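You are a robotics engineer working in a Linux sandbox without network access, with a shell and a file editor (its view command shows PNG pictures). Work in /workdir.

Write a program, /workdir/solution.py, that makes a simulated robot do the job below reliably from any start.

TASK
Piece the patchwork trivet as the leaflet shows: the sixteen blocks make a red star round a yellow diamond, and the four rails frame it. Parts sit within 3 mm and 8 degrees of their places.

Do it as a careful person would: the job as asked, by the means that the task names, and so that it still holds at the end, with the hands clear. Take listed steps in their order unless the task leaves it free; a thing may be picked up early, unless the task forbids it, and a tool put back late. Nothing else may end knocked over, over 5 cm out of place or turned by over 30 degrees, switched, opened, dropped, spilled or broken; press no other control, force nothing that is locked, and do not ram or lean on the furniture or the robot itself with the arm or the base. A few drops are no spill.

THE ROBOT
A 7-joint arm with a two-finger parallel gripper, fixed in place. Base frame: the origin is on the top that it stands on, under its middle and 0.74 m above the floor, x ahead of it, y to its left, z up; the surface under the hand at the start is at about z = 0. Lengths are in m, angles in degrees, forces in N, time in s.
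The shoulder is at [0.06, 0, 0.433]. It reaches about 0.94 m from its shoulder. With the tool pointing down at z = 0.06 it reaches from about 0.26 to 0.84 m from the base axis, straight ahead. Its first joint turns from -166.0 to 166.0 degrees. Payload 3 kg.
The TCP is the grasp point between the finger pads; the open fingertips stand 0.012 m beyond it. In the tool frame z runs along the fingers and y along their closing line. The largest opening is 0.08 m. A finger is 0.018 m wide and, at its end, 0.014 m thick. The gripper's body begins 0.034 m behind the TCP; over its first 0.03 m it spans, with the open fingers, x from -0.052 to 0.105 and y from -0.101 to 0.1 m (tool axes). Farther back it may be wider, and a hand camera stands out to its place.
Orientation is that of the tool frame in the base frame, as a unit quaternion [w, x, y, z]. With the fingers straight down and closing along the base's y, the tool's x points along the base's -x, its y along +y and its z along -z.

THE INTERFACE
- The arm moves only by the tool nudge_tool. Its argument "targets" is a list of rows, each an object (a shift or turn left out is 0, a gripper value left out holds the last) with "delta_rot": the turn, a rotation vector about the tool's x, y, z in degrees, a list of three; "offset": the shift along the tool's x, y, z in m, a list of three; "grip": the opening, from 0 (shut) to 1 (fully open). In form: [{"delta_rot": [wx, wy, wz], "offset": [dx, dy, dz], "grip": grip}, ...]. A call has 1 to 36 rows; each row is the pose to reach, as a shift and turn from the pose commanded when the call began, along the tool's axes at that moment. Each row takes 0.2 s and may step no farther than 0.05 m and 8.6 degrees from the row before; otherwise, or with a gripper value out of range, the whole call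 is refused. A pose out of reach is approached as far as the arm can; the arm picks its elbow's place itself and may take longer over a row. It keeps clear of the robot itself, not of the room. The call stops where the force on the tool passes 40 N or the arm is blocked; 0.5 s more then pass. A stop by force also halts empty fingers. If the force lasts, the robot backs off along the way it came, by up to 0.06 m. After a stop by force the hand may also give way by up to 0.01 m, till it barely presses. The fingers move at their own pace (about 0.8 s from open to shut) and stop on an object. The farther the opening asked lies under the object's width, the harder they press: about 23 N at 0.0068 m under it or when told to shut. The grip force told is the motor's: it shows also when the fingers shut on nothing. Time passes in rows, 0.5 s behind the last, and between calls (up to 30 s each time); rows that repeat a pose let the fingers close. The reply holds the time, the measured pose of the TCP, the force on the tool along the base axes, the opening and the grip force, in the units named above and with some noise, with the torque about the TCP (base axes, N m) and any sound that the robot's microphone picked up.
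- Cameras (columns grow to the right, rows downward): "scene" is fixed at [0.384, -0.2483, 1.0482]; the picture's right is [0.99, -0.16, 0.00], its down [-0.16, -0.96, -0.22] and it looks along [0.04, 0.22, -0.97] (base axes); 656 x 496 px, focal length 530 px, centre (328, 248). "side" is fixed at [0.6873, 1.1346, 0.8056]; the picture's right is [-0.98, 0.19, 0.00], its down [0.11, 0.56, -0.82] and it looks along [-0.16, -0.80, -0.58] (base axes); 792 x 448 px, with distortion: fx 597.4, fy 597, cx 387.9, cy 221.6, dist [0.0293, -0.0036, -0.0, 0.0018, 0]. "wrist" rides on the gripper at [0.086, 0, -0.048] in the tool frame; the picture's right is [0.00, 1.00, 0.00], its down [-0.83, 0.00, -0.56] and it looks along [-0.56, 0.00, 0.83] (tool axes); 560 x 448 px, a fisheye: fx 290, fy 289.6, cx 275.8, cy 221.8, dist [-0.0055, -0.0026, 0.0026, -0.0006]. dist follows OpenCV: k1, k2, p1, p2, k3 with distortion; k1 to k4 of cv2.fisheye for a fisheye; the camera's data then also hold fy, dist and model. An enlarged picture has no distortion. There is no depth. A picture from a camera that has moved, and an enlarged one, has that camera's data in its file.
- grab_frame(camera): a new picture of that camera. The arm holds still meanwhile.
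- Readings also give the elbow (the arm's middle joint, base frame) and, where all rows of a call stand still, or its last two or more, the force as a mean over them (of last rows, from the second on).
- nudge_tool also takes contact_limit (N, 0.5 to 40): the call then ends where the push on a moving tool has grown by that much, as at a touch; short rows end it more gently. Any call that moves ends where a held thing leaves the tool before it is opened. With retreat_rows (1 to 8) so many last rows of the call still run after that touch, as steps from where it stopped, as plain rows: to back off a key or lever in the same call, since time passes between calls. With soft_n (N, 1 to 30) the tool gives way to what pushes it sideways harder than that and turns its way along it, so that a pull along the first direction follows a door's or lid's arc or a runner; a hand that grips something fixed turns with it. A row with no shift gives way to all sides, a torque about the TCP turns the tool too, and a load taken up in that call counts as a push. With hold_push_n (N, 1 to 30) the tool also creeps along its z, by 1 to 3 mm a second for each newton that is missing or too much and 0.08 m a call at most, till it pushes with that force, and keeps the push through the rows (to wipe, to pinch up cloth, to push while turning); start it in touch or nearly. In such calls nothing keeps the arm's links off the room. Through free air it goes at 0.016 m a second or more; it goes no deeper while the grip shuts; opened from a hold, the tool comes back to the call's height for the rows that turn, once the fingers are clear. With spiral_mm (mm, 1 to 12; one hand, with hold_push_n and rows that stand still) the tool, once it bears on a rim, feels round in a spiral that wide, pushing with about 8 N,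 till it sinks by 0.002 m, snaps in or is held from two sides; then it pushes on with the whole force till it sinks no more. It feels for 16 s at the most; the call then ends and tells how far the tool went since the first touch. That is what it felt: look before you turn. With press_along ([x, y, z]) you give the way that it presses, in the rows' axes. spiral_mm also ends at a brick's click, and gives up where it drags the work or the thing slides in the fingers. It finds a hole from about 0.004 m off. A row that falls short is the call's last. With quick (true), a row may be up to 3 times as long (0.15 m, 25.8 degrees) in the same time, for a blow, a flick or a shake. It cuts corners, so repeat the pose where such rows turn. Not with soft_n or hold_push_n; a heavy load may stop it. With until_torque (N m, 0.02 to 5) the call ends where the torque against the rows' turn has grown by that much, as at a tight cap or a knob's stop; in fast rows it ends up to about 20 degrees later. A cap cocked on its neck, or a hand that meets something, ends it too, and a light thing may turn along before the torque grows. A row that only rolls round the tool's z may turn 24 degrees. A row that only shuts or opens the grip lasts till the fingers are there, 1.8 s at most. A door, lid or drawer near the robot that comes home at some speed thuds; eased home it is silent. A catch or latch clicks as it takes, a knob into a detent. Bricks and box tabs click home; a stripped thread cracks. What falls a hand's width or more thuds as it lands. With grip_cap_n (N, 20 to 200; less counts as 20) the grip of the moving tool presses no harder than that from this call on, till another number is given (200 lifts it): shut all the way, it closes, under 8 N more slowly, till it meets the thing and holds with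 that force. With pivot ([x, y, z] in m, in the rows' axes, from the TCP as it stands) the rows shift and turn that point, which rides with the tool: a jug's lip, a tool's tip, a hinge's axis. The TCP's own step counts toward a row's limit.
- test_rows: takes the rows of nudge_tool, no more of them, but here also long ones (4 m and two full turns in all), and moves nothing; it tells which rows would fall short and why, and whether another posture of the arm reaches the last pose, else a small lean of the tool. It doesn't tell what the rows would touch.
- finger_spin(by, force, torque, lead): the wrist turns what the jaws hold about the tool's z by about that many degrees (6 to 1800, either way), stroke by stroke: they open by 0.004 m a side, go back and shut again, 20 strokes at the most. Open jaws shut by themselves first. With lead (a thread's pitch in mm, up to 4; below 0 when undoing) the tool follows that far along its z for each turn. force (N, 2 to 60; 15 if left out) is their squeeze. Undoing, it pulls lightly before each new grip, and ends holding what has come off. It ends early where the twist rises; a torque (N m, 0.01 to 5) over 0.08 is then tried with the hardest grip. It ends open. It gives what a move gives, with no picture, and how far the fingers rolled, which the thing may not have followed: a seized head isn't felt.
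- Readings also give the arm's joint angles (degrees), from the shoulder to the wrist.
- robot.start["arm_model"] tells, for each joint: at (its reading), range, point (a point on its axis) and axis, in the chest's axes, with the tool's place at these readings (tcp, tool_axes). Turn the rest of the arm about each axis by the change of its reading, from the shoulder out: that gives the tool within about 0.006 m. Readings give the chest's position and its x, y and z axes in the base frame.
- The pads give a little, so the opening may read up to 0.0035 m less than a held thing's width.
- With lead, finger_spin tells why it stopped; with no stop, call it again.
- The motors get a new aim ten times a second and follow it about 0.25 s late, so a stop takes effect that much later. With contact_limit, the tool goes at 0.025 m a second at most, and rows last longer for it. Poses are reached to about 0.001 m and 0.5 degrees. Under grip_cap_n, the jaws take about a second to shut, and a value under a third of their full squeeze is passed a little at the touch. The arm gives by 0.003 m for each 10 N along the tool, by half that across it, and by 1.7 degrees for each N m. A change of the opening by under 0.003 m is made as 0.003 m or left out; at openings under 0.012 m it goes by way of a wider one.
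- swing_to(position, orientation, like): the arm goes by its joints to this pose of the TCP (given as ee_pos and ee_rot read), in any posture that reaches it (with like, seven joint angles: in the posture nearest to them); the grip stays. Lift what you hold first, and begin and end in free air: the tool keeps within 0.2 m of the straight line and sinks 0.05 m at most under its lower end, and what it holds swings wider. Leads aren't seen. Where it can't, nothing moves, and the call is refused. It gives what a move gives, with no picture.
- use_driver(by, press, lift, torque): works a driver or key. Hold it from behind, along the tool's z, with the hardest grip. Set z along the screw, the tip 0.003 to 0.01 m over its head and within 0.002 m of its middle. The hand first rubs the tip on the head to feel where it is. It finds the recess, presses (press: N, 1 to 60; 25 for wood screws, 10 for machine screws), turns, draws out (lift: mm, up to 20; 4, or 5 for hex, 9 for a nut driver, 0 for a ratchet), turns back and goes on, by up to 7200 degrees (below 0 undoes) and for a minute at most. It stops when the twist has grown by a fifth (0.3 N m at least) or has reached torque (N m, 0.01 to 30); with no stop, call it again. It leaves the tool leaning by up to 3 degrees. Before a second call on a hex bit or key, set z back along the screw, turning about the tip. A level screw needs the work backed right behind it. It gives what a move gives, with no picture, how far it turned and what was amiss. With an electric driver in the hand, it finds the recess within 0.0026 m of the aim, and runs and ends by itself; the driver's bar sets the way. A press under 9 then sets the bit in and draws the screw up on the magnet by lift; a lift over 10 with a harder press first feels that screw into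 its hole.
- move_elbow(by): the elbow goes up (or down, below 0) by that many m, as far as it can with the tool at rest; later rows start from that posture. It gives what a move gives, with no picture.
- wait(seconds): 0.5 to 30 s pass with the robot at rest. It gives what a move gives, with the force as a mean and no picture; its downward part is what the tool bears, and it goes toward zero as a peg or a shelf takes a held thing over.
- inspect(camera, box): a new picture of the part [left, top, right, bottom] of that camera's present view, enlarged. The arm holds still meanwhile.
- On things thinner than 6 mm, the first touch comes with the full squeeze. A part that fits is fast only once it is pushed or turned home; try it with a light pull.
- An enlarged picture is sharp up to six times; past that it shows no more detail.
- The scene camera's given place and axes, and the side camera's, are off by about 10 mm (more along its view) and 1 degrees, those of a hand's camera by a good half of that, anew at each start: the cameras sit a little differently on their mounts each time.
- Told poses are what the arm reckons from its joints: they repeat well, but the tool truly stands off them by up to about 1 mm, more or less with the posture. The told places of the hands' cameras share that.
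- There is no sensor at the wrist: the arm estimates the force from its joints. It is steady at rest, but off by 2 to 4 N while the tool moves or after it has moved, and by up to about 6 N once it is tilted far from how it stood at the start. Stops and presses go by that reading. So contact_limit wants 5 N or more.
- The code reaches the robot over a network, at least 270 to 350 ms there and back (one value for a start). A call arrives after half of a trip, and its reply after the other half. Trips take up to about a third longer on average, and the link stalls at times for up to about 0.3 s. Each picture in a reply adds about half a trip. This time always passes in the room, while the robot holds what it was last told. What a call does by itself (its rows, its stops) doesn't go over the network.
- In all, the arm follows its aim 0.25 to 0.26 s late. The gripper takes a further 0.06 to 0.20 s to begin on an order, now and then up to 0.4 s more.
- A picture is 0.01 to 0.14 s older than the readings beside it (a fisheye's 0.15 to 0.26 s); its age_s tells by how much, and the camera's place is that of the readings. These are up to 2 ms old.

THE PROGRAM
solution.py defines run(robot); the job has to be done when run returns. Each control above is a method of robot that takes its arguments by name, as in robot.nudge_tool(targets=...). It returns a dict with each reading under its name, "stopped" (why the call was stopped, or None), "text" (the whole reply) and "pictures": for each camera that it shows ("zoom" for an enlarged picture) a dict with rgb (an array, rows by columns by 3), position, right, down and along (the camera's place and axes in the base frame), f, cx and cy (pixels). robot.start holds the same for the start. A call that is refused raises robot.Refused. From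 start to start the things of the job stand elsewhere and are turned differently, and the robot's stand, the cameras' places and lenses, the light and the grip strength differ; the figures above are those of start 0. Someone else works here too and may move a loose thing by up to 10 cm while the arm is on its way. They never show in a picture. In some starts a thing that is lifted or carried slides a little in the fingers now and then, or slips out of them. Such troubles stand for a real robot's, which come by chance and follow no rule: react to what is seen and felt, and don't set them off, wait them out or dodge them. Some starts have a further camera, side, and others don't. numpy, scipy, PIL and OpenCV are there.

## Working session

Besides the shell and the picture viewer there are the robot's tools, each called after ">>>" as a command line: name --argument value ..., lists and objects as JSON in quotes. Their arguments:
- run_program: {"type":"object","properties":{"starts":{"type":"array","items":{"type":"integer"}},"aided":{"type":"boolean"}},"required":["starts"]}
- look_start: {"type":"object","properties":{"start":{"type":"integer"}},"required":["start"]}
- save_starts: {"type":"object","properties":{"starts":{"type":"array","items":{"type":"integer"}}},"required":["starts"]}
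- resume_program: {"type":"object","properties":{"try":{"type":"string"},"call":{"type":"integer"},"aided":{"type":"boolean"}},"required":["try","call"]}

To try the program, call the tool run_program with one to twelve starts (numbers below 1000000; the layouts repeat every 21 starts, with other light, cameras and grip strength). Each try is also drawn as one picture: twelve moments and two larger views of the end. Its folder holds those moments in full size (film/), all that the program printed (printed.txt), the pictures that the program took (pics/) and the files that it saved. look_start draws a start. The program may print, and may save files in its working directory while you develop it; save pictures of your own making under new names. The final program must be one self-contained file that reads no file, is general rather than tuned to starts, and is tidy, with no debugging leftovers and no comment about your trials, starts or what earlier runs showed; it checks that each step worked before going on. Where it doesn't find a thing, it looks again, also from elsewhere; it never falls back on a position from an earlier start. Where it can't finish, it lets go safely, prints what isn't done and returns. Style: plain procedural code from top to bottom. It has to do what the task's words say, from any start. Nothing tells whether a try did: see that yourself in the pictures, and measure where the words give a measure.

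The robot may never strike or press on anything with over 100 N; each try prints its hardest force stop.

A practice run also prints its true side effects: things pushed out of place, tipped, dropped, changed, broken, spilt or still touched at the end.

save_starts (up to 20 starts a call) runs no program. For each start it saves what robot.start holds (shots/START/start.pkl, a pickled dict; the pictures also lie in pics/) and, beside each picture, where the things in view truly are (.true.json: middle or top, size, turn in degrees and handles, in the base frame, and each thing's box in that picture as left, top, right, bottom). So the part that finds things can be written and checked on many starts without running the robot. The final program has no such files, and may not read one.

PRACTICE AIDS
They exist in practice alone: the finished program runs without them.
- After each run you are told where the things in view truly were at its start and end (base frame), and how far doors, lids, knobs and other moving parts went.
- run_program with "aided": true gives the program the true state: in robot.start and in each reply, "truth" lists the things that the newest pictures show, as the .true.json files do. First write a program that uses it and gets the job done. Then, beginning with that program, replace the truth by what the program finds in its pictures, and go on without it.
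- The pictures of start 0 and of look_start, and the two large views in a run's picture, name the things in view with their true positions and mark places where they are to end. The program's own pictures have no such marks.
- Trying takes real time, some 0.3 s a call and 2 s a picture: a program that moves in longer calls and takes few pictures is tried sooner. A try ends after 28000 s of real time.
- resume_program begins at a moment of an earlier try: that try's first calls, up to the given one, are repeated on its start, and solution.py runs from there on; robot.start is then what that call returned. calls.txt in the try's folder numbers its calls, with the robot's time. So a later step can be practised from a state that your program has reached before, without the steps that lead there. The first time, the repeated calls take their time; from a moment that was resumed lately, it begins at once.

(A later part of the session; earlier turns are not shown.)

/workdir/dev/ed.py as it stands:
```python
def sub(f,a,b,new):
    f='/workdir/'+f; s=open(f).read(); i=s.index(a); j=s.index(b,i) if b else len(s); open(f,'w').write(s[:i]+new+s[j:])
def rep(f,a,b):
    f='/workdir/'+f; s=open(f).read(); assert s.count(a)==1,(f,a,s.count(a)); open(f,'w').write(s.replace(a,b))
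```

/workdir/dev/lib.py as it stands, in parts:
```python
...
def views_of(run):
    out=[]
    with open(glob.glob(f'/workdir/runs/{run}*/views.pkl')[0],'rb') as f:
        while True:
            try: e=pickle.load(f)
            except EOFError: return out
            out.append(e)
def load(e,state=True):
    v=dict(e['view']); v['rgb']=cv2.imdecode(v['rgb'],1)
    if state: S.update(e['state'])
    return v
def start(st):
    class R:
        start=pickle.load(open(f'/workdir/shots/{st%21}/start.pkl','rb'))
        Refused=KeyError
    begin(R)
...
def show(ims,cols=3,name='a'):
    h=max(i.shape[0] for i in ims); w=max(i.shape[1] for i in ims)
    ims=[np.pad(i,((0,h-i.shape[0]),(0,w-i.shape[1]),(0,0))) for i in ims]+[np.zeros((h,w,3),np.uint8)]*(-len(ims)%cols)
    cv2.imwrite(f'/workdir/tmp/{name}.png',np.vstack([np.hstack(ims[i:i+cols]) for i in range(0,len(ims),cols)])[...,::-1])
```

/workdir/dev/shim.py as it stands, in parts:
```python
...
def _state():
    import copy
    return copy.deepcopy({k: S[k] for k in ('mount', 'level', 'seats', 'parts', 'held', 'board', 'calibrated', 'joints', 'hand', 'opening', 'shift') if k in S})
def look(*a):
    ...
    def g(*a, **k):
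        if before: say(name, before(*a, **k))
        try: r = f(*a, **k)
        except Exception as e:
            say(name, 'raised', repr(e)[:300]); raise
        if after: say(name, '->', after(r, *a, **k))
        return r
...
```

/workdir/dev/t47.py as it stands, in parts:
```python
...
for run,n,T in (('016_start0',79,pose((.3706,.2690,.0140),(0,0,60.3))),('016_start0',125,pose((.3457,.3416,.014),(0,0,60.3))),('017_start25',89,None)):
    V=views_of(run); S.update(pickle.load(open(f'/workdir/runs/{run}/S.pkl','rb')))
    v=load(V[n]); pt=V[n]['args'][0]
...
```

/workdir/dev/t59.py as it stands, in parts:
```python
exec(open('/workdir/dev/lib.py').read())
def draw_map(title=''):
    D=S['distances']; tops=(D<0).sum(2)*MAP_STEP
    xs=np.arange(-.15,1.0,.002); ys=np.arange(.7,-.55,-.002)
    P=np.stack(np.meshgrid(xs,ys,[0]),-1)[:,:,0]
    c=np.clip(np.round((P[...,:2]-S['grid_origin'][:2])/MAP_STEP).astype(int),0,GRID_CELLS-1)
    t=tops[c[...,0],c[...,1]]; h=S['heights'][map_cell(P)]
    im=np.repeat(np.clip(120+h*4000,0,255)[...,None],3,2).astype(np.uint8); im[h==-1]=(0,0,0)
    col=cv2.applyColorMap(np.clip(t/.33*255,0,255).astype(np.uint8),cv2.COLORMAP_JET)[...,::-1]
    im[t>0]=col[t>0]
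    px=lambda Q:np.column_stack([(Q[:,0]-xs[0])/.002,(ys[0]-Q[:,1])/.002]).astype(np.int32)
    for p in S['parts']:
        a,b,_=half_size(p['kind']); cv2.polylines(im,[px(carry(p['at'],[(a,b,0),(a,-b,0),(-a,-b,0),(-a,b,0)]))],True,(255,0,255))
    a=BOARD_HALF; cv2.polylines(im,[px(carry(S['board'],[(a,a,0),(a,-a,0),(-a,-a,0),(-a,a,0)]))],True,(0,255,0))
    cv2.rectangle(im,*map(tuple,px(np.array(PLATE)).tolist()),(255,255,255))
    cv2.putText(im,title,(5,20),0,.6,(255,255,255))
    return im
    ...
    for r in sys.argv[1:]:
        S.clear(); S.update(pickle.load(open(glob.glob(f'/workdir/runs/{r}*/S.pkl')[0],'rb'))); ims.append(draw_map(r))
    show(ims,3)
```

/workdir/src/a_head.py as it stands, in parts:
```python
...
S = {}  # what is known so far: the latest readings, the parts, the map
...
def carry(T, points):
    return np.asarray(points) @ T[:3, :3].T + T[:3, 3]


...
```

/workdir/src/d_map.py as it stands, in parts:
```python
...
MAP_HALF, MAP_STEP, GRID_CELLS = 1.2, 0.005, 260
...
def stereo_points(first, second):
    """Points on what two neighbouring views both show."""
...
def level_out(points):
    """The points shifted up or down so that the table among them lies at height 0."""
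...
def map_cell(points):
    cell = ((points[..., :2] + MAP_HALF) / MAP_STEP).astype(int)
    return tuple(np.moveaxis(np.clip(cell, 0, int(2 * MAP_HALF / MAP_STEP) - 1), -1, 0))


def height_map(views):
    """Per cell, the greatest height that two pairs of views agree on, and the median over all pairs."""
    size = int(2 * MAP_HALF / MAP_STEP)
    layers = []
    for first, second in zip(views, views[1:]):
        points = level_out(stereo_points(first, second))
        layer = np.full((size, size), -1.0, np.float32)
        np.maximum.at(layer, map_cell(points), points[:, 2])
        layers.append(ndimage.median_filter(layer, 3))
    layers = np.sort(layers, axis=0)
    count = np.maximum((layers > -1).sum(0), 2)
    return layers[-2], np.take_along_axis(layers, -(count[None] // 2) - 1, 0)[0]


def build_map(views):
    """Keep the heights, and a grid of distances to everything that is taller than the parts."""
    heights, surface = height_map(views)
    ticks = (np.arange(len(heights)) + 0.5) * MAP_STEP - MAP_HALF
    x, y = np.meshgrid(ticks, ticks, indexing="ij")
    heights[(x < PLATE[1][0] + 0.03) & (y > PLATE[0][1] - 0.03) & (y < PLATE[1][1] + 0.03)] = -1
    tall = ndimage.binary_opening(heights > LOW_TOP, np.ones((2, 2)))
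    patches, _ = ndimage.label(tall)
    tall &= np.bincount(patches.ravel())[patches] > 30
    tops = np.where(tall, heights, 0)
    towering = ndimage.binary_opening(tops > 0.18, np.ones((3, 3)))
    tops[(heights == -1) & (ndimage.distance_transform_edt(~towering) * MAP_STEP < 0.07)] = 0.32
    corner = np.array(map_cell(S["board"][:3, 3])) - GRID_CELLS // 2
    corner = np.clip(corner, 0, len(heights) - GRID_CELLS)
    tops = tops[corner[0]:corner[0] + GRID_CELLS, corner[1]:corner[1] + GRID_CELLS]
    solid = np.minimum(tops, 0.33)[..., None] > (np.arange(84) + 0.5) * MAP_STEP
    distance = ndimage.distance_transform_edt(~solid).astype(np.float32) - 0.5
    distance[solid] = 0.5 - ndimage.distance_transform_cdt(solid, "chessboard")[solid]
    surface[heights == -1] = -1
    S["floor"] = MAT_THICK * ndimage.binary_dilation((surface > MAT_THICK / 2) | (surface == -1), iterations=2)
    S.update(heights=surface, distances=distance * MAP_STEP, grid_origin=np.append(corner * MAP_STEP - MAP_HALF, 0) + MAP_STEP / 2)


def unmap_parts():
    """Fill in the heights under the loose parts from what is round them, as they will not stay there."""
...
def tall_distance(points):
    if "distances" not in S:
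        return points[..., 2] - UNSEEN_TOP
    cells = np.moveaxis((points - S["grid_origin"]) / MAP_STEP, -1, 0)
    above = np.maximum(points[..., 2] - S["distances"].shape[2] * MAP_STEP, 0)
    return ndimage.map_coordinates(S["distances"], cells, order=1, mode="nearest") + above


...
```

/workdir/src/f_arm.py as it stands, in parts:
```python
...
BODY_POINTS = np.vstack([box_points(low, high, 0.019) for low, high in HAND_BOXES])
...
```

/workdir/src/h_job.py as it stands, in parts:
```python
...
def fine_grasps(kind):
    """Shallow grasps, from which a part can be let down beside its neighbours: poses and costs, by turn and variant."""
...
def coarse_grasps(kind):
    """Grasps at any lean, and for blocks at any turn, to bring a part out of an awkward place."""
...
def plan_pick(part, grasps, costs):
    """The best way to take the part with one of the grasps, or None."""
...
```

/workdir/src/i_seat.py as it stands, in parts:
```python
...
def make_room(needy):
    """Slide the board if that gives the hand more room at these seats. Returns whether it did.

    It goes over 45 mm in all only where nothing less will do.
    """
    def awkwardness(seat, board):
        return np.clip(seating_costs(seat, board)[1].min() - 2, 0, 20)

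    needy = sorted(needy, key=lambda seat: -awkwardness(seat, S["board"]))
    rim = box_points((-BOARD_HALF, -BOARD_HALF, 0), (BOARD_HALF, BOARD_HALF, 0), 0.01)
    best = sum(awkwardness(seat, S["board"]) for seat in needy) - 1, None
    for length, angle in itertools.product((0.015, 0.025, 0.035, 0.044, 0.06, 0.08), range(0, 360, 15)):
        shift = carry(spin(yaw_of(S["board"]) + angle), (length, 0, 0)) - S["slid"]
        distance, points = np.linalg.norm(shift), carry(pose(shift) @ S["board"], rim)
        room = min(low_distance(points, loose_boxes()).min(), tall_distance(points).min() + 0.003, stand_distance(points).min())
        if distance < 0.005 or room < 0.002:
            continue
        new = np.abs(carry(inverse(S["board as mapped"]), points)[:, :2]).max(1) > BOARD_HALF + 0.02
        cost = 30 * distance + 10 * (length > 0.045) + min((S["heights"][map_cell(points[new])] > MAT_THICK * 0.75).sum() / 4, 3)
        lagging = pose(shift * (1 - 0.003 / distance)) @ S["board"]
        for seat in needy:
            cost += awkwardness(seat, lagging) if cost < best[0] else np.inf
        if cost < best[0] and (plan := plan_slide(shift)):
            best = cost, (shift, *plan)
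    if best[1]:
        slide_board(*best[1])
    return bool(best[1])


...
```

View /workdir/tmp/a.png

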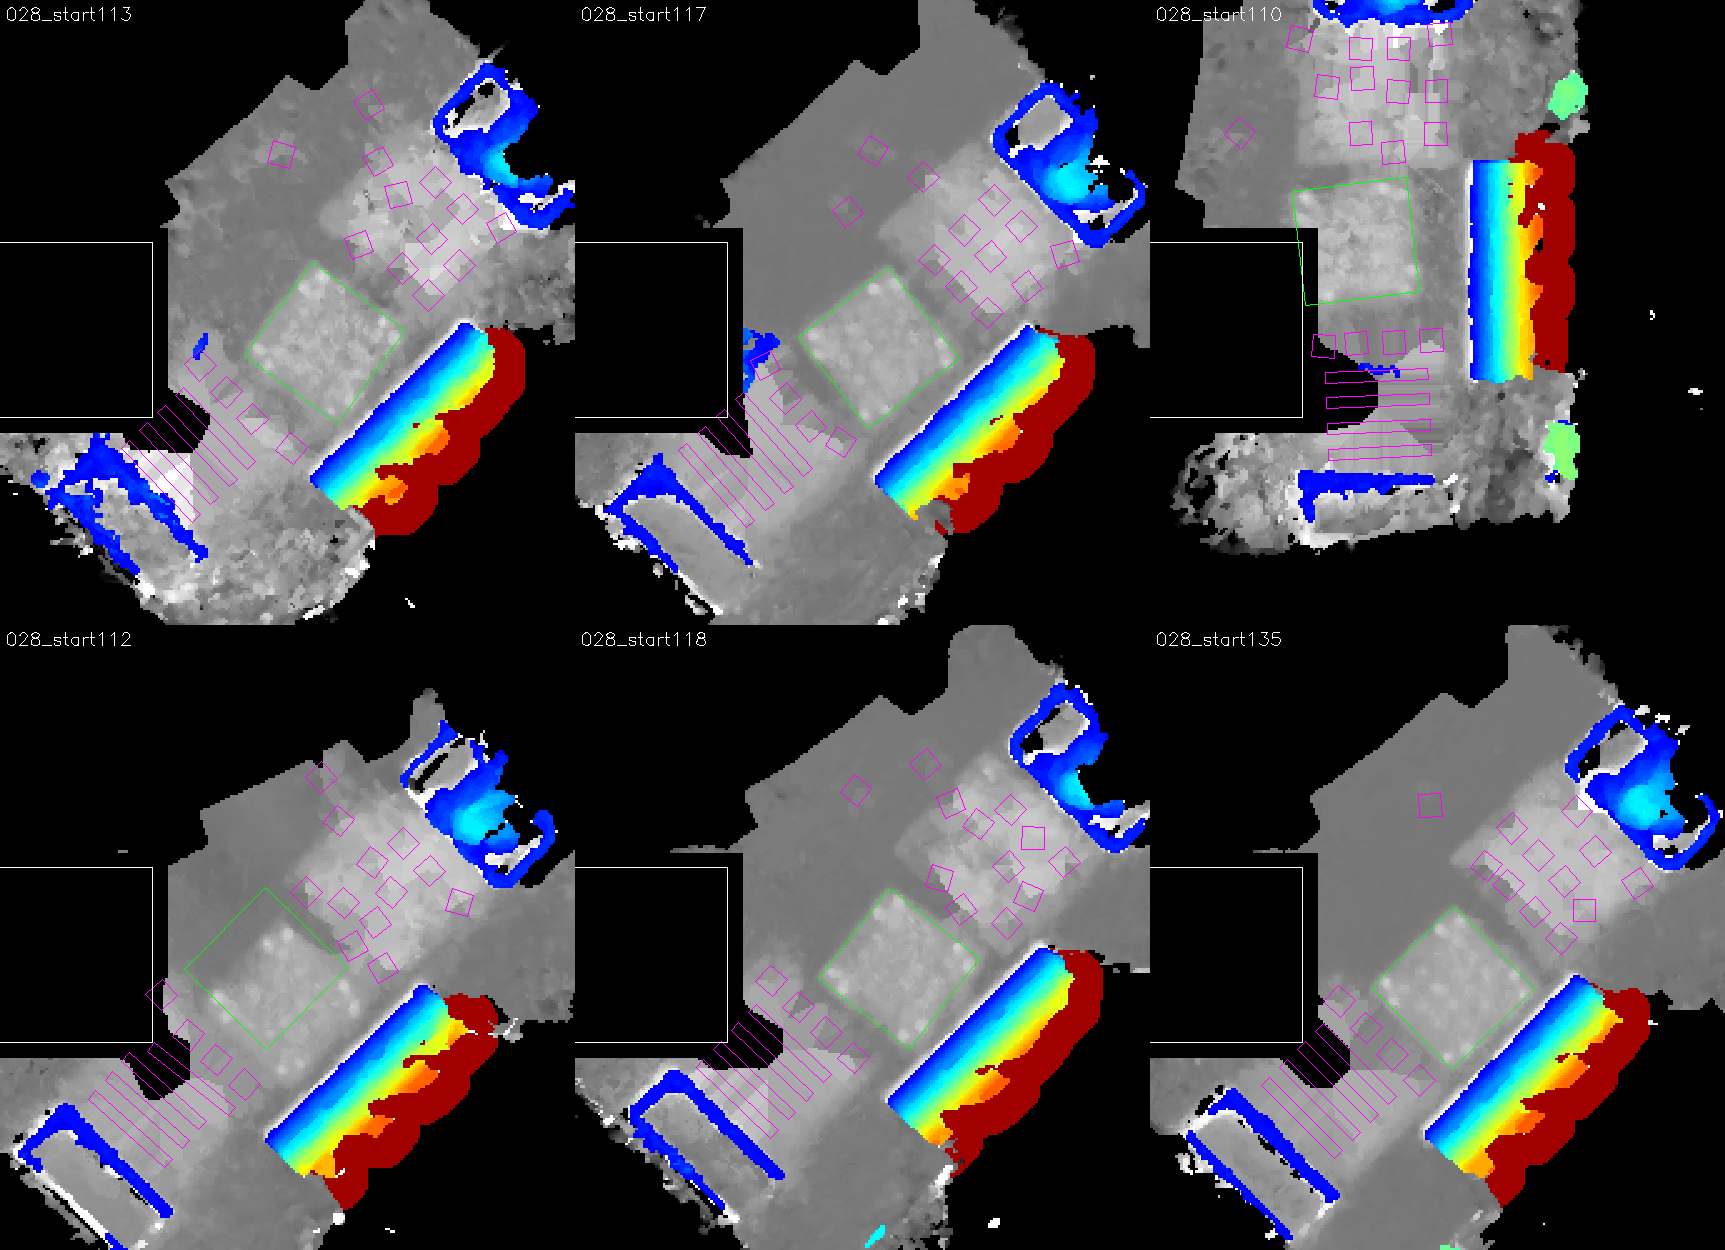

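```bash
cd /workdir; cat > dev/t60.py <<'E'
exec(open('/workdir/dev/lib.py').read())
import os
for d in sorted(glob.glob('/workdir/runs/0[12]*/S.pkl')):
    run=d.split('/')[-2]
    if os.path.exists(f'/workdir/tmp/lay_{run}.npz') or run[:3] in ('014','015','024','025','026'): continue
    if not os.path.exists(d.replace('S.pkl','views.pkl')): continue
    V=[]
    with open(d.replace('S.pkl','views.pkl'),'rb') as f:
        for k in range(20):
            try: e=pickle.load(f)
            except EOFError: break
            if e['by'] in('sweep','<listcomp>') and not e['state']['calibrated']: V.append(load(e,False))
    S.clear(); S.update(pickle.load(open(d,'rb')))
    size = int(2 * MAP_HALF / MAP_STEP); L=[]
    for a,b in zip(V,V[1:]):
        points = level_out(stereo_points(a, b))
        layer = np.full((size, size), -1.0, np.float32)
        np.maximum.at(layer, map_cell(points), points[:, 2]); L.append(ndimage.median_filter(layer, 3))
    print(run,len(V),flush=True)
    if L: np.savez_compressed(f'/workdir/tmp/lay_{run}.npz',L=np.array(L))
E
timeout 570 python3 dev/t60.py
```

```text
016_start0 14
016_start7 14
017_start25 14
017_start28 14
020_start49 14
021_start23 14
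021_start26 13
021_start32 14
021_start41 13
023_start29 14
023_start35 14
023_start40 14
023_start46 14
023_start47 13
027_start106 14
027_start107 14
027_start108 14
027_start111 14
027_start114 14
027_start115 14
028_start109 14
028_start110 13
028_start112 14
028_start113 14
028_start117 14
028_start118 14
028_start120 14
028_start135 14
```

```bash
cd /workdir; cat > dev/t61.py <<'E'
exec(open('/workdir/dev/lib.py').read())
def crop(a,x0=-.05,x1=.45,y0=-.5,y1=.1):
    i0,j0=map_cell(np.array([x0,y0,0])); i1,j1=map_cell(np.array([x1,y1,0]))
    return a[i0:i1,j0:j1].T[::-1]
def colour(h):
    im=cv2.applyColorMap(np.clip((h+.005)/.085*255,0,255).astype(np.uint8),cv2.COLORMAP_TURBO)[...,::-1].copy(); im[h==-1]=0
    return cv2.resize(im,None,fx=3,fy=3,interpolation=0)
if __name__=='__main__':
  ims=[]
  for r in sys.argv[1:]:
    L=np.load(glob.glob(f'/workdir/tmp/lay_{r}*.npz')[0])['L']; Ls=np.sort(L,0); n=(L>-1).sum(0); count=np.maximum(n,2)
    med=np.take_along_axis(Ls,-(count[None]//2)-1,0)[0]
    ims+=[colour(crop(Ls[-1])),colour(crop(Ls[-2])),colour(crop(med)),colour(crop(Ls[-3])),colour(crop(np.where(n>0,n*.01,-1)))]
  show(ims,5)
E
python3 dev/t61.py 028_start113 028_start117 028_start110 028_start118
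```

```text
(no output)
```

View /workdir/tmp/a.png

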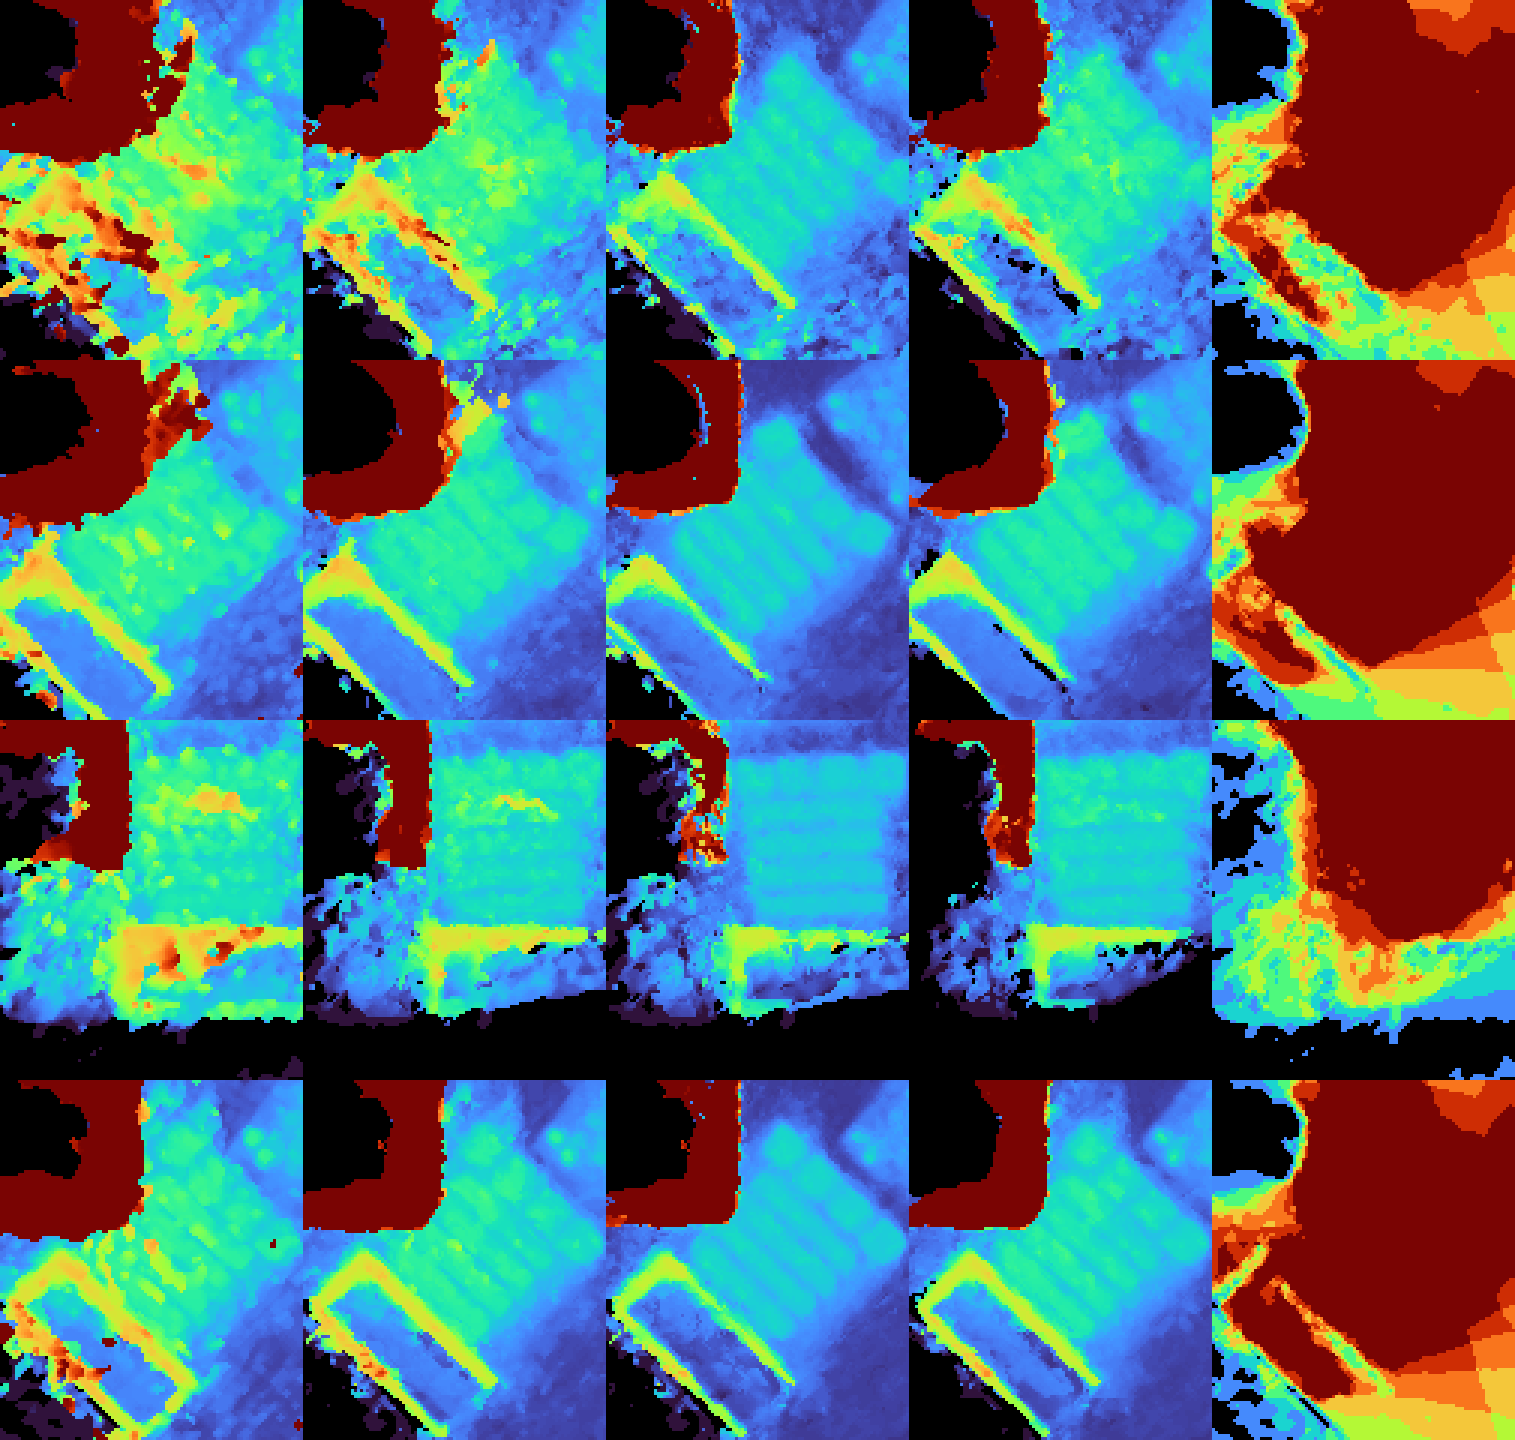

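```bash
cd /workdir; cat > /tmp/e.py <<'E'
exec(open('/workdir/dev/ed.py').read())
rep('src/d_map.py','''    """Per cell, the greatest height that two pairs of views agree on, and the median over all pairs."""
''','''    """Per cell, the greatest height that two pairs of views agree on, and the median over all pairs.

    False matches pile up on dark, even surfaces, so a low thing must also show in the median close by.
    """
''')
rep('src/d_map.py','''    return layers[-2], np.take_along_axis(layers, -(count[None] // 2) - 1, 0)[0]
''','''    high, median = layers[-2], np.take_along_axis(layers, -(count[None] // 2) - 1, 0)[0]
    backed = ndimage.maximum_filter(ndimage.median_filter(median, 3), 5) + 0.003
    return np.where((high < 0.12) & (backed > -0.5), np.minimum(high, backed), high), median
''')
E
python3 /tmp/e.py
cat > dev/t62.py <<'E'
exec(open('/workdir/dev/t59.py').read().split("if __name__")[0])
import inspect
src=open('/workdir/src/d_map.py').read()
body=src[src.index('def height_map'):src.index('def build_map')]
body=body[:body.index('    size = int')]+'    layers = views\n'+body[body.index('    layers = np.sort'):]
exec(body)
def remap(run):
    S.clear(); S.update(pickle.load(open(f'/workdir/runs/{run}/S.pkl','rb'))); S.setdefault('shunned',[])
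    old=S['distances'].copy(); o=S['grid_origin']; b=S['board']; S['board']=S.get('board as mapped',b)
    build_map(np.load(f'/workdir/tmp/lay_{run}.npz')['L']); S['board']=b; unmap_parts()
    return old,o
if __name__=='__main__':
    ims=[]
    for r in sys.argv[1:]:
        run=glob.glob(f'/workdir/runs/{r}*')[0].split('/')[-1]; remap(run); ims.append(draw_map(run))
    show(ims,3)
E
python3 dev/t62.py 028_start113 028_start117 028_start110 028_start112 028_start118 028_start135
```

```text
(no output)
```

View /workdir/tmp/a.png

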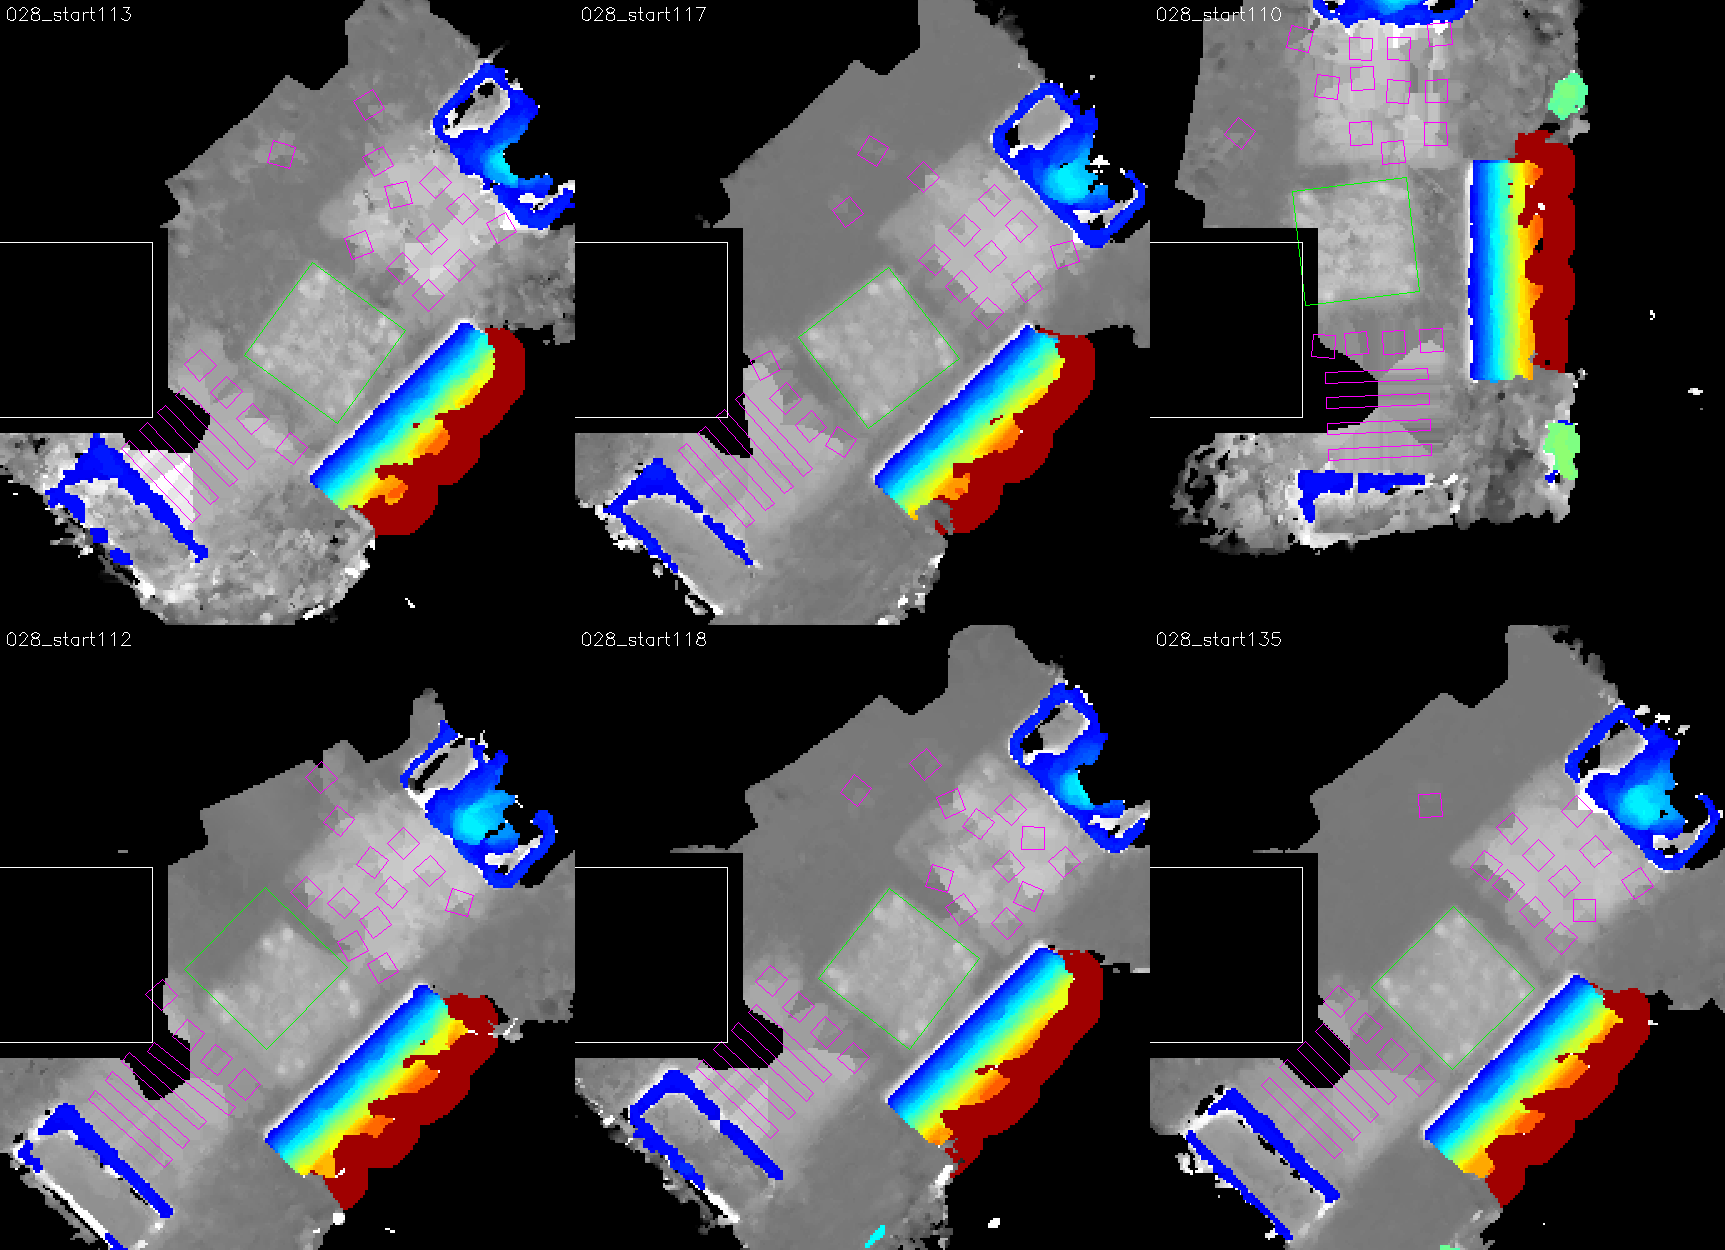

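```bash
cd /workdir; python3 - <<'E'
exec(open('/workdir/dev/ed.py').read())
rep('src/d_map.py','ndimage.maximum_filter(ndimage.median_filter(median, 3), 5) + 0.003','ndimage.maximum_filter(median, 5) + 0.002')
E
cat > dev/t63.py <<'E'
exec(open('/workdir/dev/t62.py').read().split("if __name__")[0])
for f in sorted(glob.glob('/workdir/tmp/lay_*.npz'))[int(sys.argv[1])::2]:
    run=f.split('lay_')[1][:-4]
    old,o=remap(run); new=S['distances']; on=S['grid_origin']; P=list(S['parts']); out=[]
    for D,O in((old,o),(new,on)):
        S['distances'],S['grid_origin']=D,O; worst=[]; m=[]
        for p in P:
            S['parts']=[p]; g,c=fine_grasps(p['kind']); pl=plan_pick(p,g.reshape(-1,4,4),c.ravel())
            tag=''
            if pl is None: pl=plan_pick(p,*coarse_grasps(p['kind'])); tag='c'
            worst.append((pl['cost']+10*(tag=='c') if pl else 99,p['kind'][:2]+tag))
            if p['kind']=='rail' and pl: m.append(tall_distance(carry(pl['way'][-1],BODY_POINTS)).min())
        out.append(' '.join('%s%.1f'%(k,c) for c,k in sorted(worst)[::-1][:3])+' rail room %.0f'%(min(m)*1000))
    print(run,len(P),' | '.join(out),flush=True)
E
(OMP_NUM_THREADS=1 timeout 570 python3 dev/t63.py 0 > tmp/o1.txt 2>&1 & OMP_NUM_THREADS=1 timeout 570 python3 dev/t63.py 1 > tmp/o2.txt 2>&1; wait); sort tmp/o1.txt tmp/o2.txt
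```

```text
                                                  ^
                                                  ^
    exec(open('/workdir/dev/t59.py').read().split("
    exec(open('/workdir/dev/t59.py').read().split("
    exec(open('/workdir/dev/t62.py').read().split("if __name__")[0])
    exec(open('/workdir/dev/t62.py').read().split("if __name__")[0])
    ~~~~^^^^^^^^^^^^^^^^^^^^^^^^^^^^^^^^^^^^^^^^^^^^^^^^^^^^^^^^^^^^
    ~~~~^^^^^^^^^^^^^^^^^^^^^^^^^^^^^^^^^^^^^^^^^^^^^^^^^^^^^^^^^^^^
  File "/workdir/dev/t63.py", line 1, in <module>
  File "/workdir/dev/t63.py", line 1, in <module>
  File "<string>", line 1
  File "<string>", line 1
SyntaxError: unterminated string literal (detected at line 1)
SyntaxError: unterminated string literal (detected at line 1)
Traceback (most recent call last):
Traceback (most recent call last):
```

```bash
cd /workdir; sed -i '1s/.*/exec(open("\/workdir\/dev\/t62.py").read().rsplit("if __name__",1)[0])/' dev/t63.py
(OMP_NUM_THREADS=1 timeout 570 python3 dev/t63.py 0 > tmp/o1.txt 2>&1 & OMP_NUM_THREADS=1 timeout 570 python3 dev/t63.py 1 > tmp/o2.txt 2>&1; wait); sort tmp/o1.txt tmp/o2.txt
```

```text
016_start0 20 bl5.5 ra2.2 bl1.9 rail room 13 | bl5.5 bl1.9 ra1.3 rail room 14
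016_start7 20 rac99.0 blc13.5 bl2.7 rail room 13 | blc13.5 bl2.7 ra2.0 rail room 22
017_start25 20 bl7.8 cr2.9 ra1.9 rail room 14 | bl7.8 cr2.9 bl1.9 rail room 19
017_start28 20 blc13.4 bl2.7 ra2.0 rail room 14 | blc13.4 bl2.7 ra2.0 rail room 30
020_start49 20 blc13.4 bl2.6 ra2.0 rail room 18 | blc13.4 bl2.6 ra2.0 rail room 23
021_start23 20 blc13.0 re3.8 cr3.0 rail room 10 | blc13.0 re3.8 cr3.0 rail room 10
021_start26 20 bl5.5 bl2.4 ra1.8 rail room 10 | bl5.5 bl2.4 ra1.7 rail room 17
021_start32 20 blc14.0 cr3.8 re3.1 rail room 8 | blc14.0 cr3.8 re3.1 rail room 17
021_start41 20 bl6.6 ra3.7 ra2.9 rail room 12 | bl6.6 ra2.4 ra2.3 rail room 17
023_start29 20 bl4.9 bl3.0 bl1.8 rail room 18 | bl4.9 bl3.0 bl1.8 rail room 22
023_start35 20 bl5.9 ra4.0 ra3.6 rail room 9 | bl5.9 ra3.1 bl2.5 rail room 7
023_start40 20 bl6.2 re2.0 bl1.8 rail room 10 | bl6.2 re2.0 bl1.8 rail room 15
023_start46 20 bl6.6 cr2.9 ra2.3 rail room 13 | bl6.6 cr2.9 bl2.0 rail room 18
023_start47 20 bl5.7 bl2.3 ra2.2 rail room 12 | bl5.7 bl2.3 ra1.7 rail room 17
027_start106 20 bl6.3 re2.2 bl1.8 rail room 12 | bl6.3 re2.2 bl1.8 rail room 17
027_start107 20 blc12.9 rac12.8 ra3.7 rail room 11 | blc12.9 ra2.7 bl2.5 rail room 12
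027_start108 20 bl6.6 bl2.0 ra1.6 rail room 10 | bl5.6 bl1.9 ra1.6 rail room 15
027_start111 20 bl6.4 bl1.9 ra1.4 rail room 17 | bl6.4 bl1.9 ra1.4 rail room 30
027_start114 20 bl6.5 bl1.8 ra1.4 rail room 17 | bl6.5 bl1.8 ra1.4 rail room 17
027_start115 20 bl7.4 cr2.7 bl2.4 rail room 22 | bl7.4 cr2.7 bl2.4 rail room 22
028_start109 20 bl6.5 cr2.9 ra2.1 rail room 14 | bl6.5 cr2.9 ra2.0 rail room 17
028_start110 20 bl5.8 bl3.3 ra3.2 rail room 11 | bl5.8 bl2.3 ra1.8 rail room 11
028_start112 20 blc14.3 bl2.7 ra1.9 rail room 11 | blc14.3 bl2.7 ra1.9 rail room 16
028_start113 20 rac99.0 rac99.0 bl4.8 rail room 21 | rac13.3 bl4.8 bl2.8 rail room 11
028_start117 20 blc99.0 bl3.6 ra2.1 rail room 18 | bl3.6 bl3.1 bl1.8 rail room 19
028_start118 20 bl3.4 ra2.2 bl2.0 rail room 12 | bl3.4 bl2.0 bl1.9 rail room 17
028_start120 20 bl5.8 ra2.0 ra1.8 rail room 14 | bl5.8 bl1.8 ra1.6 rail room 19
028_start135 20 bl6.6 bl1.9 bl1.7 rail room 17 | bl6.6 bl1.9 bl1.7 rail room 17
```

```bash
cd /workdir; cat build.sh; cat > solution.py <<'E'
def run(robot):
    print(robot.start["text"][:900])
    print(robot.start.get("truth"))
    r = robot.grab_frame(camera="wrist")
    r = robot.nudge_tool(targets=[{"grip": 0}])
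    print(r["text"][:900])
    r = robot.grab_frame(camera="wrist")
E
```

```text
#!/bin/bash
cd /workdir; cat src/[a-z]_*.py > solution.py
for n in "$@"; do cat dev/$n.py >> solution.py; done
python -m pyflakes solution.py 2>/dev/null; python -c "import ast;ast.parse(open('solution.py').read())"
```

>>> resume_program --try "028_start110" --call 351

```text
start 110: the program ran to its end; ended at 569 s after 3 calls; force stops 0; side effects: none; picture: runs/029_start110/film.png
truly, at the start (base frame, m): trivet backboard middle [0.263, 0.216, 0.013], turned -173.0 degrees; cream quilt block middle [0.347, 0.6, 0.015], turned 179.0 degrees; red and cream quilt block middle [0.031, 0.431, 0.007], turned 50.0 degrees; red and cream quilt block middle [0.272, 0.6, 0.015], turned -180.0 degrees; cream quilt block middle [0.272, 0.43, 0.015], turned -87.0 degrees; red and cream quilt block middle [0.422, 0.515, 0.015], turned 1.0 degrees; blue and yellow quilt block middle [0.264, 0.01, 0.015], turned 6.0 degrees; blue and yellow quilt block middle [0.431, 0.63, 0.015], turned 96.0 degrees; red and cream quilt block middle [0.276, 0.541, 0.015], turned 92.0 degrees; red and cream quilt block middle [0.347, 0.515, 0.015], turned 87.0 degrees; blue and yellow quilt block middle [0.339, 0.014, 0.015], turned 93.0 degrees; blue and yellow quilt block middle [0.199, 0.005, 0.015], turned 0.0 degrees; red and cream quilt block middle [0.422, 0.43, 0.015], turned -179.0 degrees; cream quilt block middle [0.414, 0.017, 0.015], turned -177.0 degrees; red and cream quilt block middle [0.337, 0.393, 0.015], turned 5.0 degrees; red and cream quilt block middle [0.152, 0.62, 0.013], turned -103.0 degrees
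truly, at the end (base frame, m): trivet backboard middle [0.266, 0.218, 0.013], turned -174.0 degrees; cream quilt block middle [0.347, 0.6, 0.015], turned 179.0 degrees; red and cream quilt block middle [0.296, 0.151, 0.018], turned -174.0 degrees; red and cream quilt block middle [0.272, 0.6, 0.015], turned -180.0 degrees; cream quilt block middle [0.327, 0.294, 0.018], turned -174.0 degrees; red and cream quilt block middle [0.422, 0.515, 0.015], turned 1.0 degrees; blue and yellow quilt block middle [0.242, 0.228, 0.025], turned -74.0 degrees; blue and yellow quilt block middle [0.431, 0.63, 0.015], turned 96.0 degrees; red and cream quilt block middle [0.235, 0.284, 0.018], turned 5.0 degrees; red and cream quilt block middle [0.281, 0.289, 0.018], turned 93.0 degrees; blue and yellow quilt block middle [0.287, 0.243, 0.018], turned -174.0 degrees; blue and yellow quilt block middle [0.292, 0.197, 0.018], turned 93.0 degrees; red and cream quilt block middle [0.337, 0.203, 0.018], turned 5.0 degrees; cream quilt block middle [0.342, 0.156, 0.018], turned -174.0 degrees; red and cream quilt block middle [0.332, 0.248, 0.018], turned -84.0 degrees; red and cream quilt block middle [0.152, 0.62, 0.013], turned -103.0 degrees
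clock: 566.5
ee_pos: [0.1799, 0.2287, 0.0272]
ee_rot: [-0.203, -0.604, 0.753, -0.162]
ft_force: [-1.9, -0.5, 2.3]
moment: [0.05, -0.06, 0.03]
grip_width: 0.0575
grasp_force: 0.1
joint angles: [69.2, 35.7, -4.0, 151.7, -9.4, 22.5, -2.4]
elbow: [0.155, 0.233, 0.642]
joints allow a turn about the tool's z of: [30.0, -20.0]
chest position: [0.0, -0.0001, 0.433]
chest axes: [[1.0, 0.0, 0.0], [0.0, 1.0, 0.0], [0.0, 0.0, 1.0]]
None
clock: 568.7
ee_pos: [0.1802, 0.2285, 0.0273]
ee_rot: [-0.203, -0.606, 0.752, -0.162]
ft_force: [-2.2, -1.5, 2.3]
mean force: [-1.99, -1.33, 2.29]
moment: [0.21, -0.04, 0.07]
grip_width: 0.0
grasp_force: 23.2
joint angles: [69.3, 35.7, -4.1, 151.7, -9.6, 22.4, -2.5]
elbow: [0.1539, 0.233, 0.6419]
joints allow a turn about the tool's z of: [30.0, -20.0]
chest position: [0.0, -0.0001, 0.433]
chest axes: [[1.0, 0.0, 0.0], [0.0, 1.0, 0.0], [0.0, 0.0, 1.0]]
```

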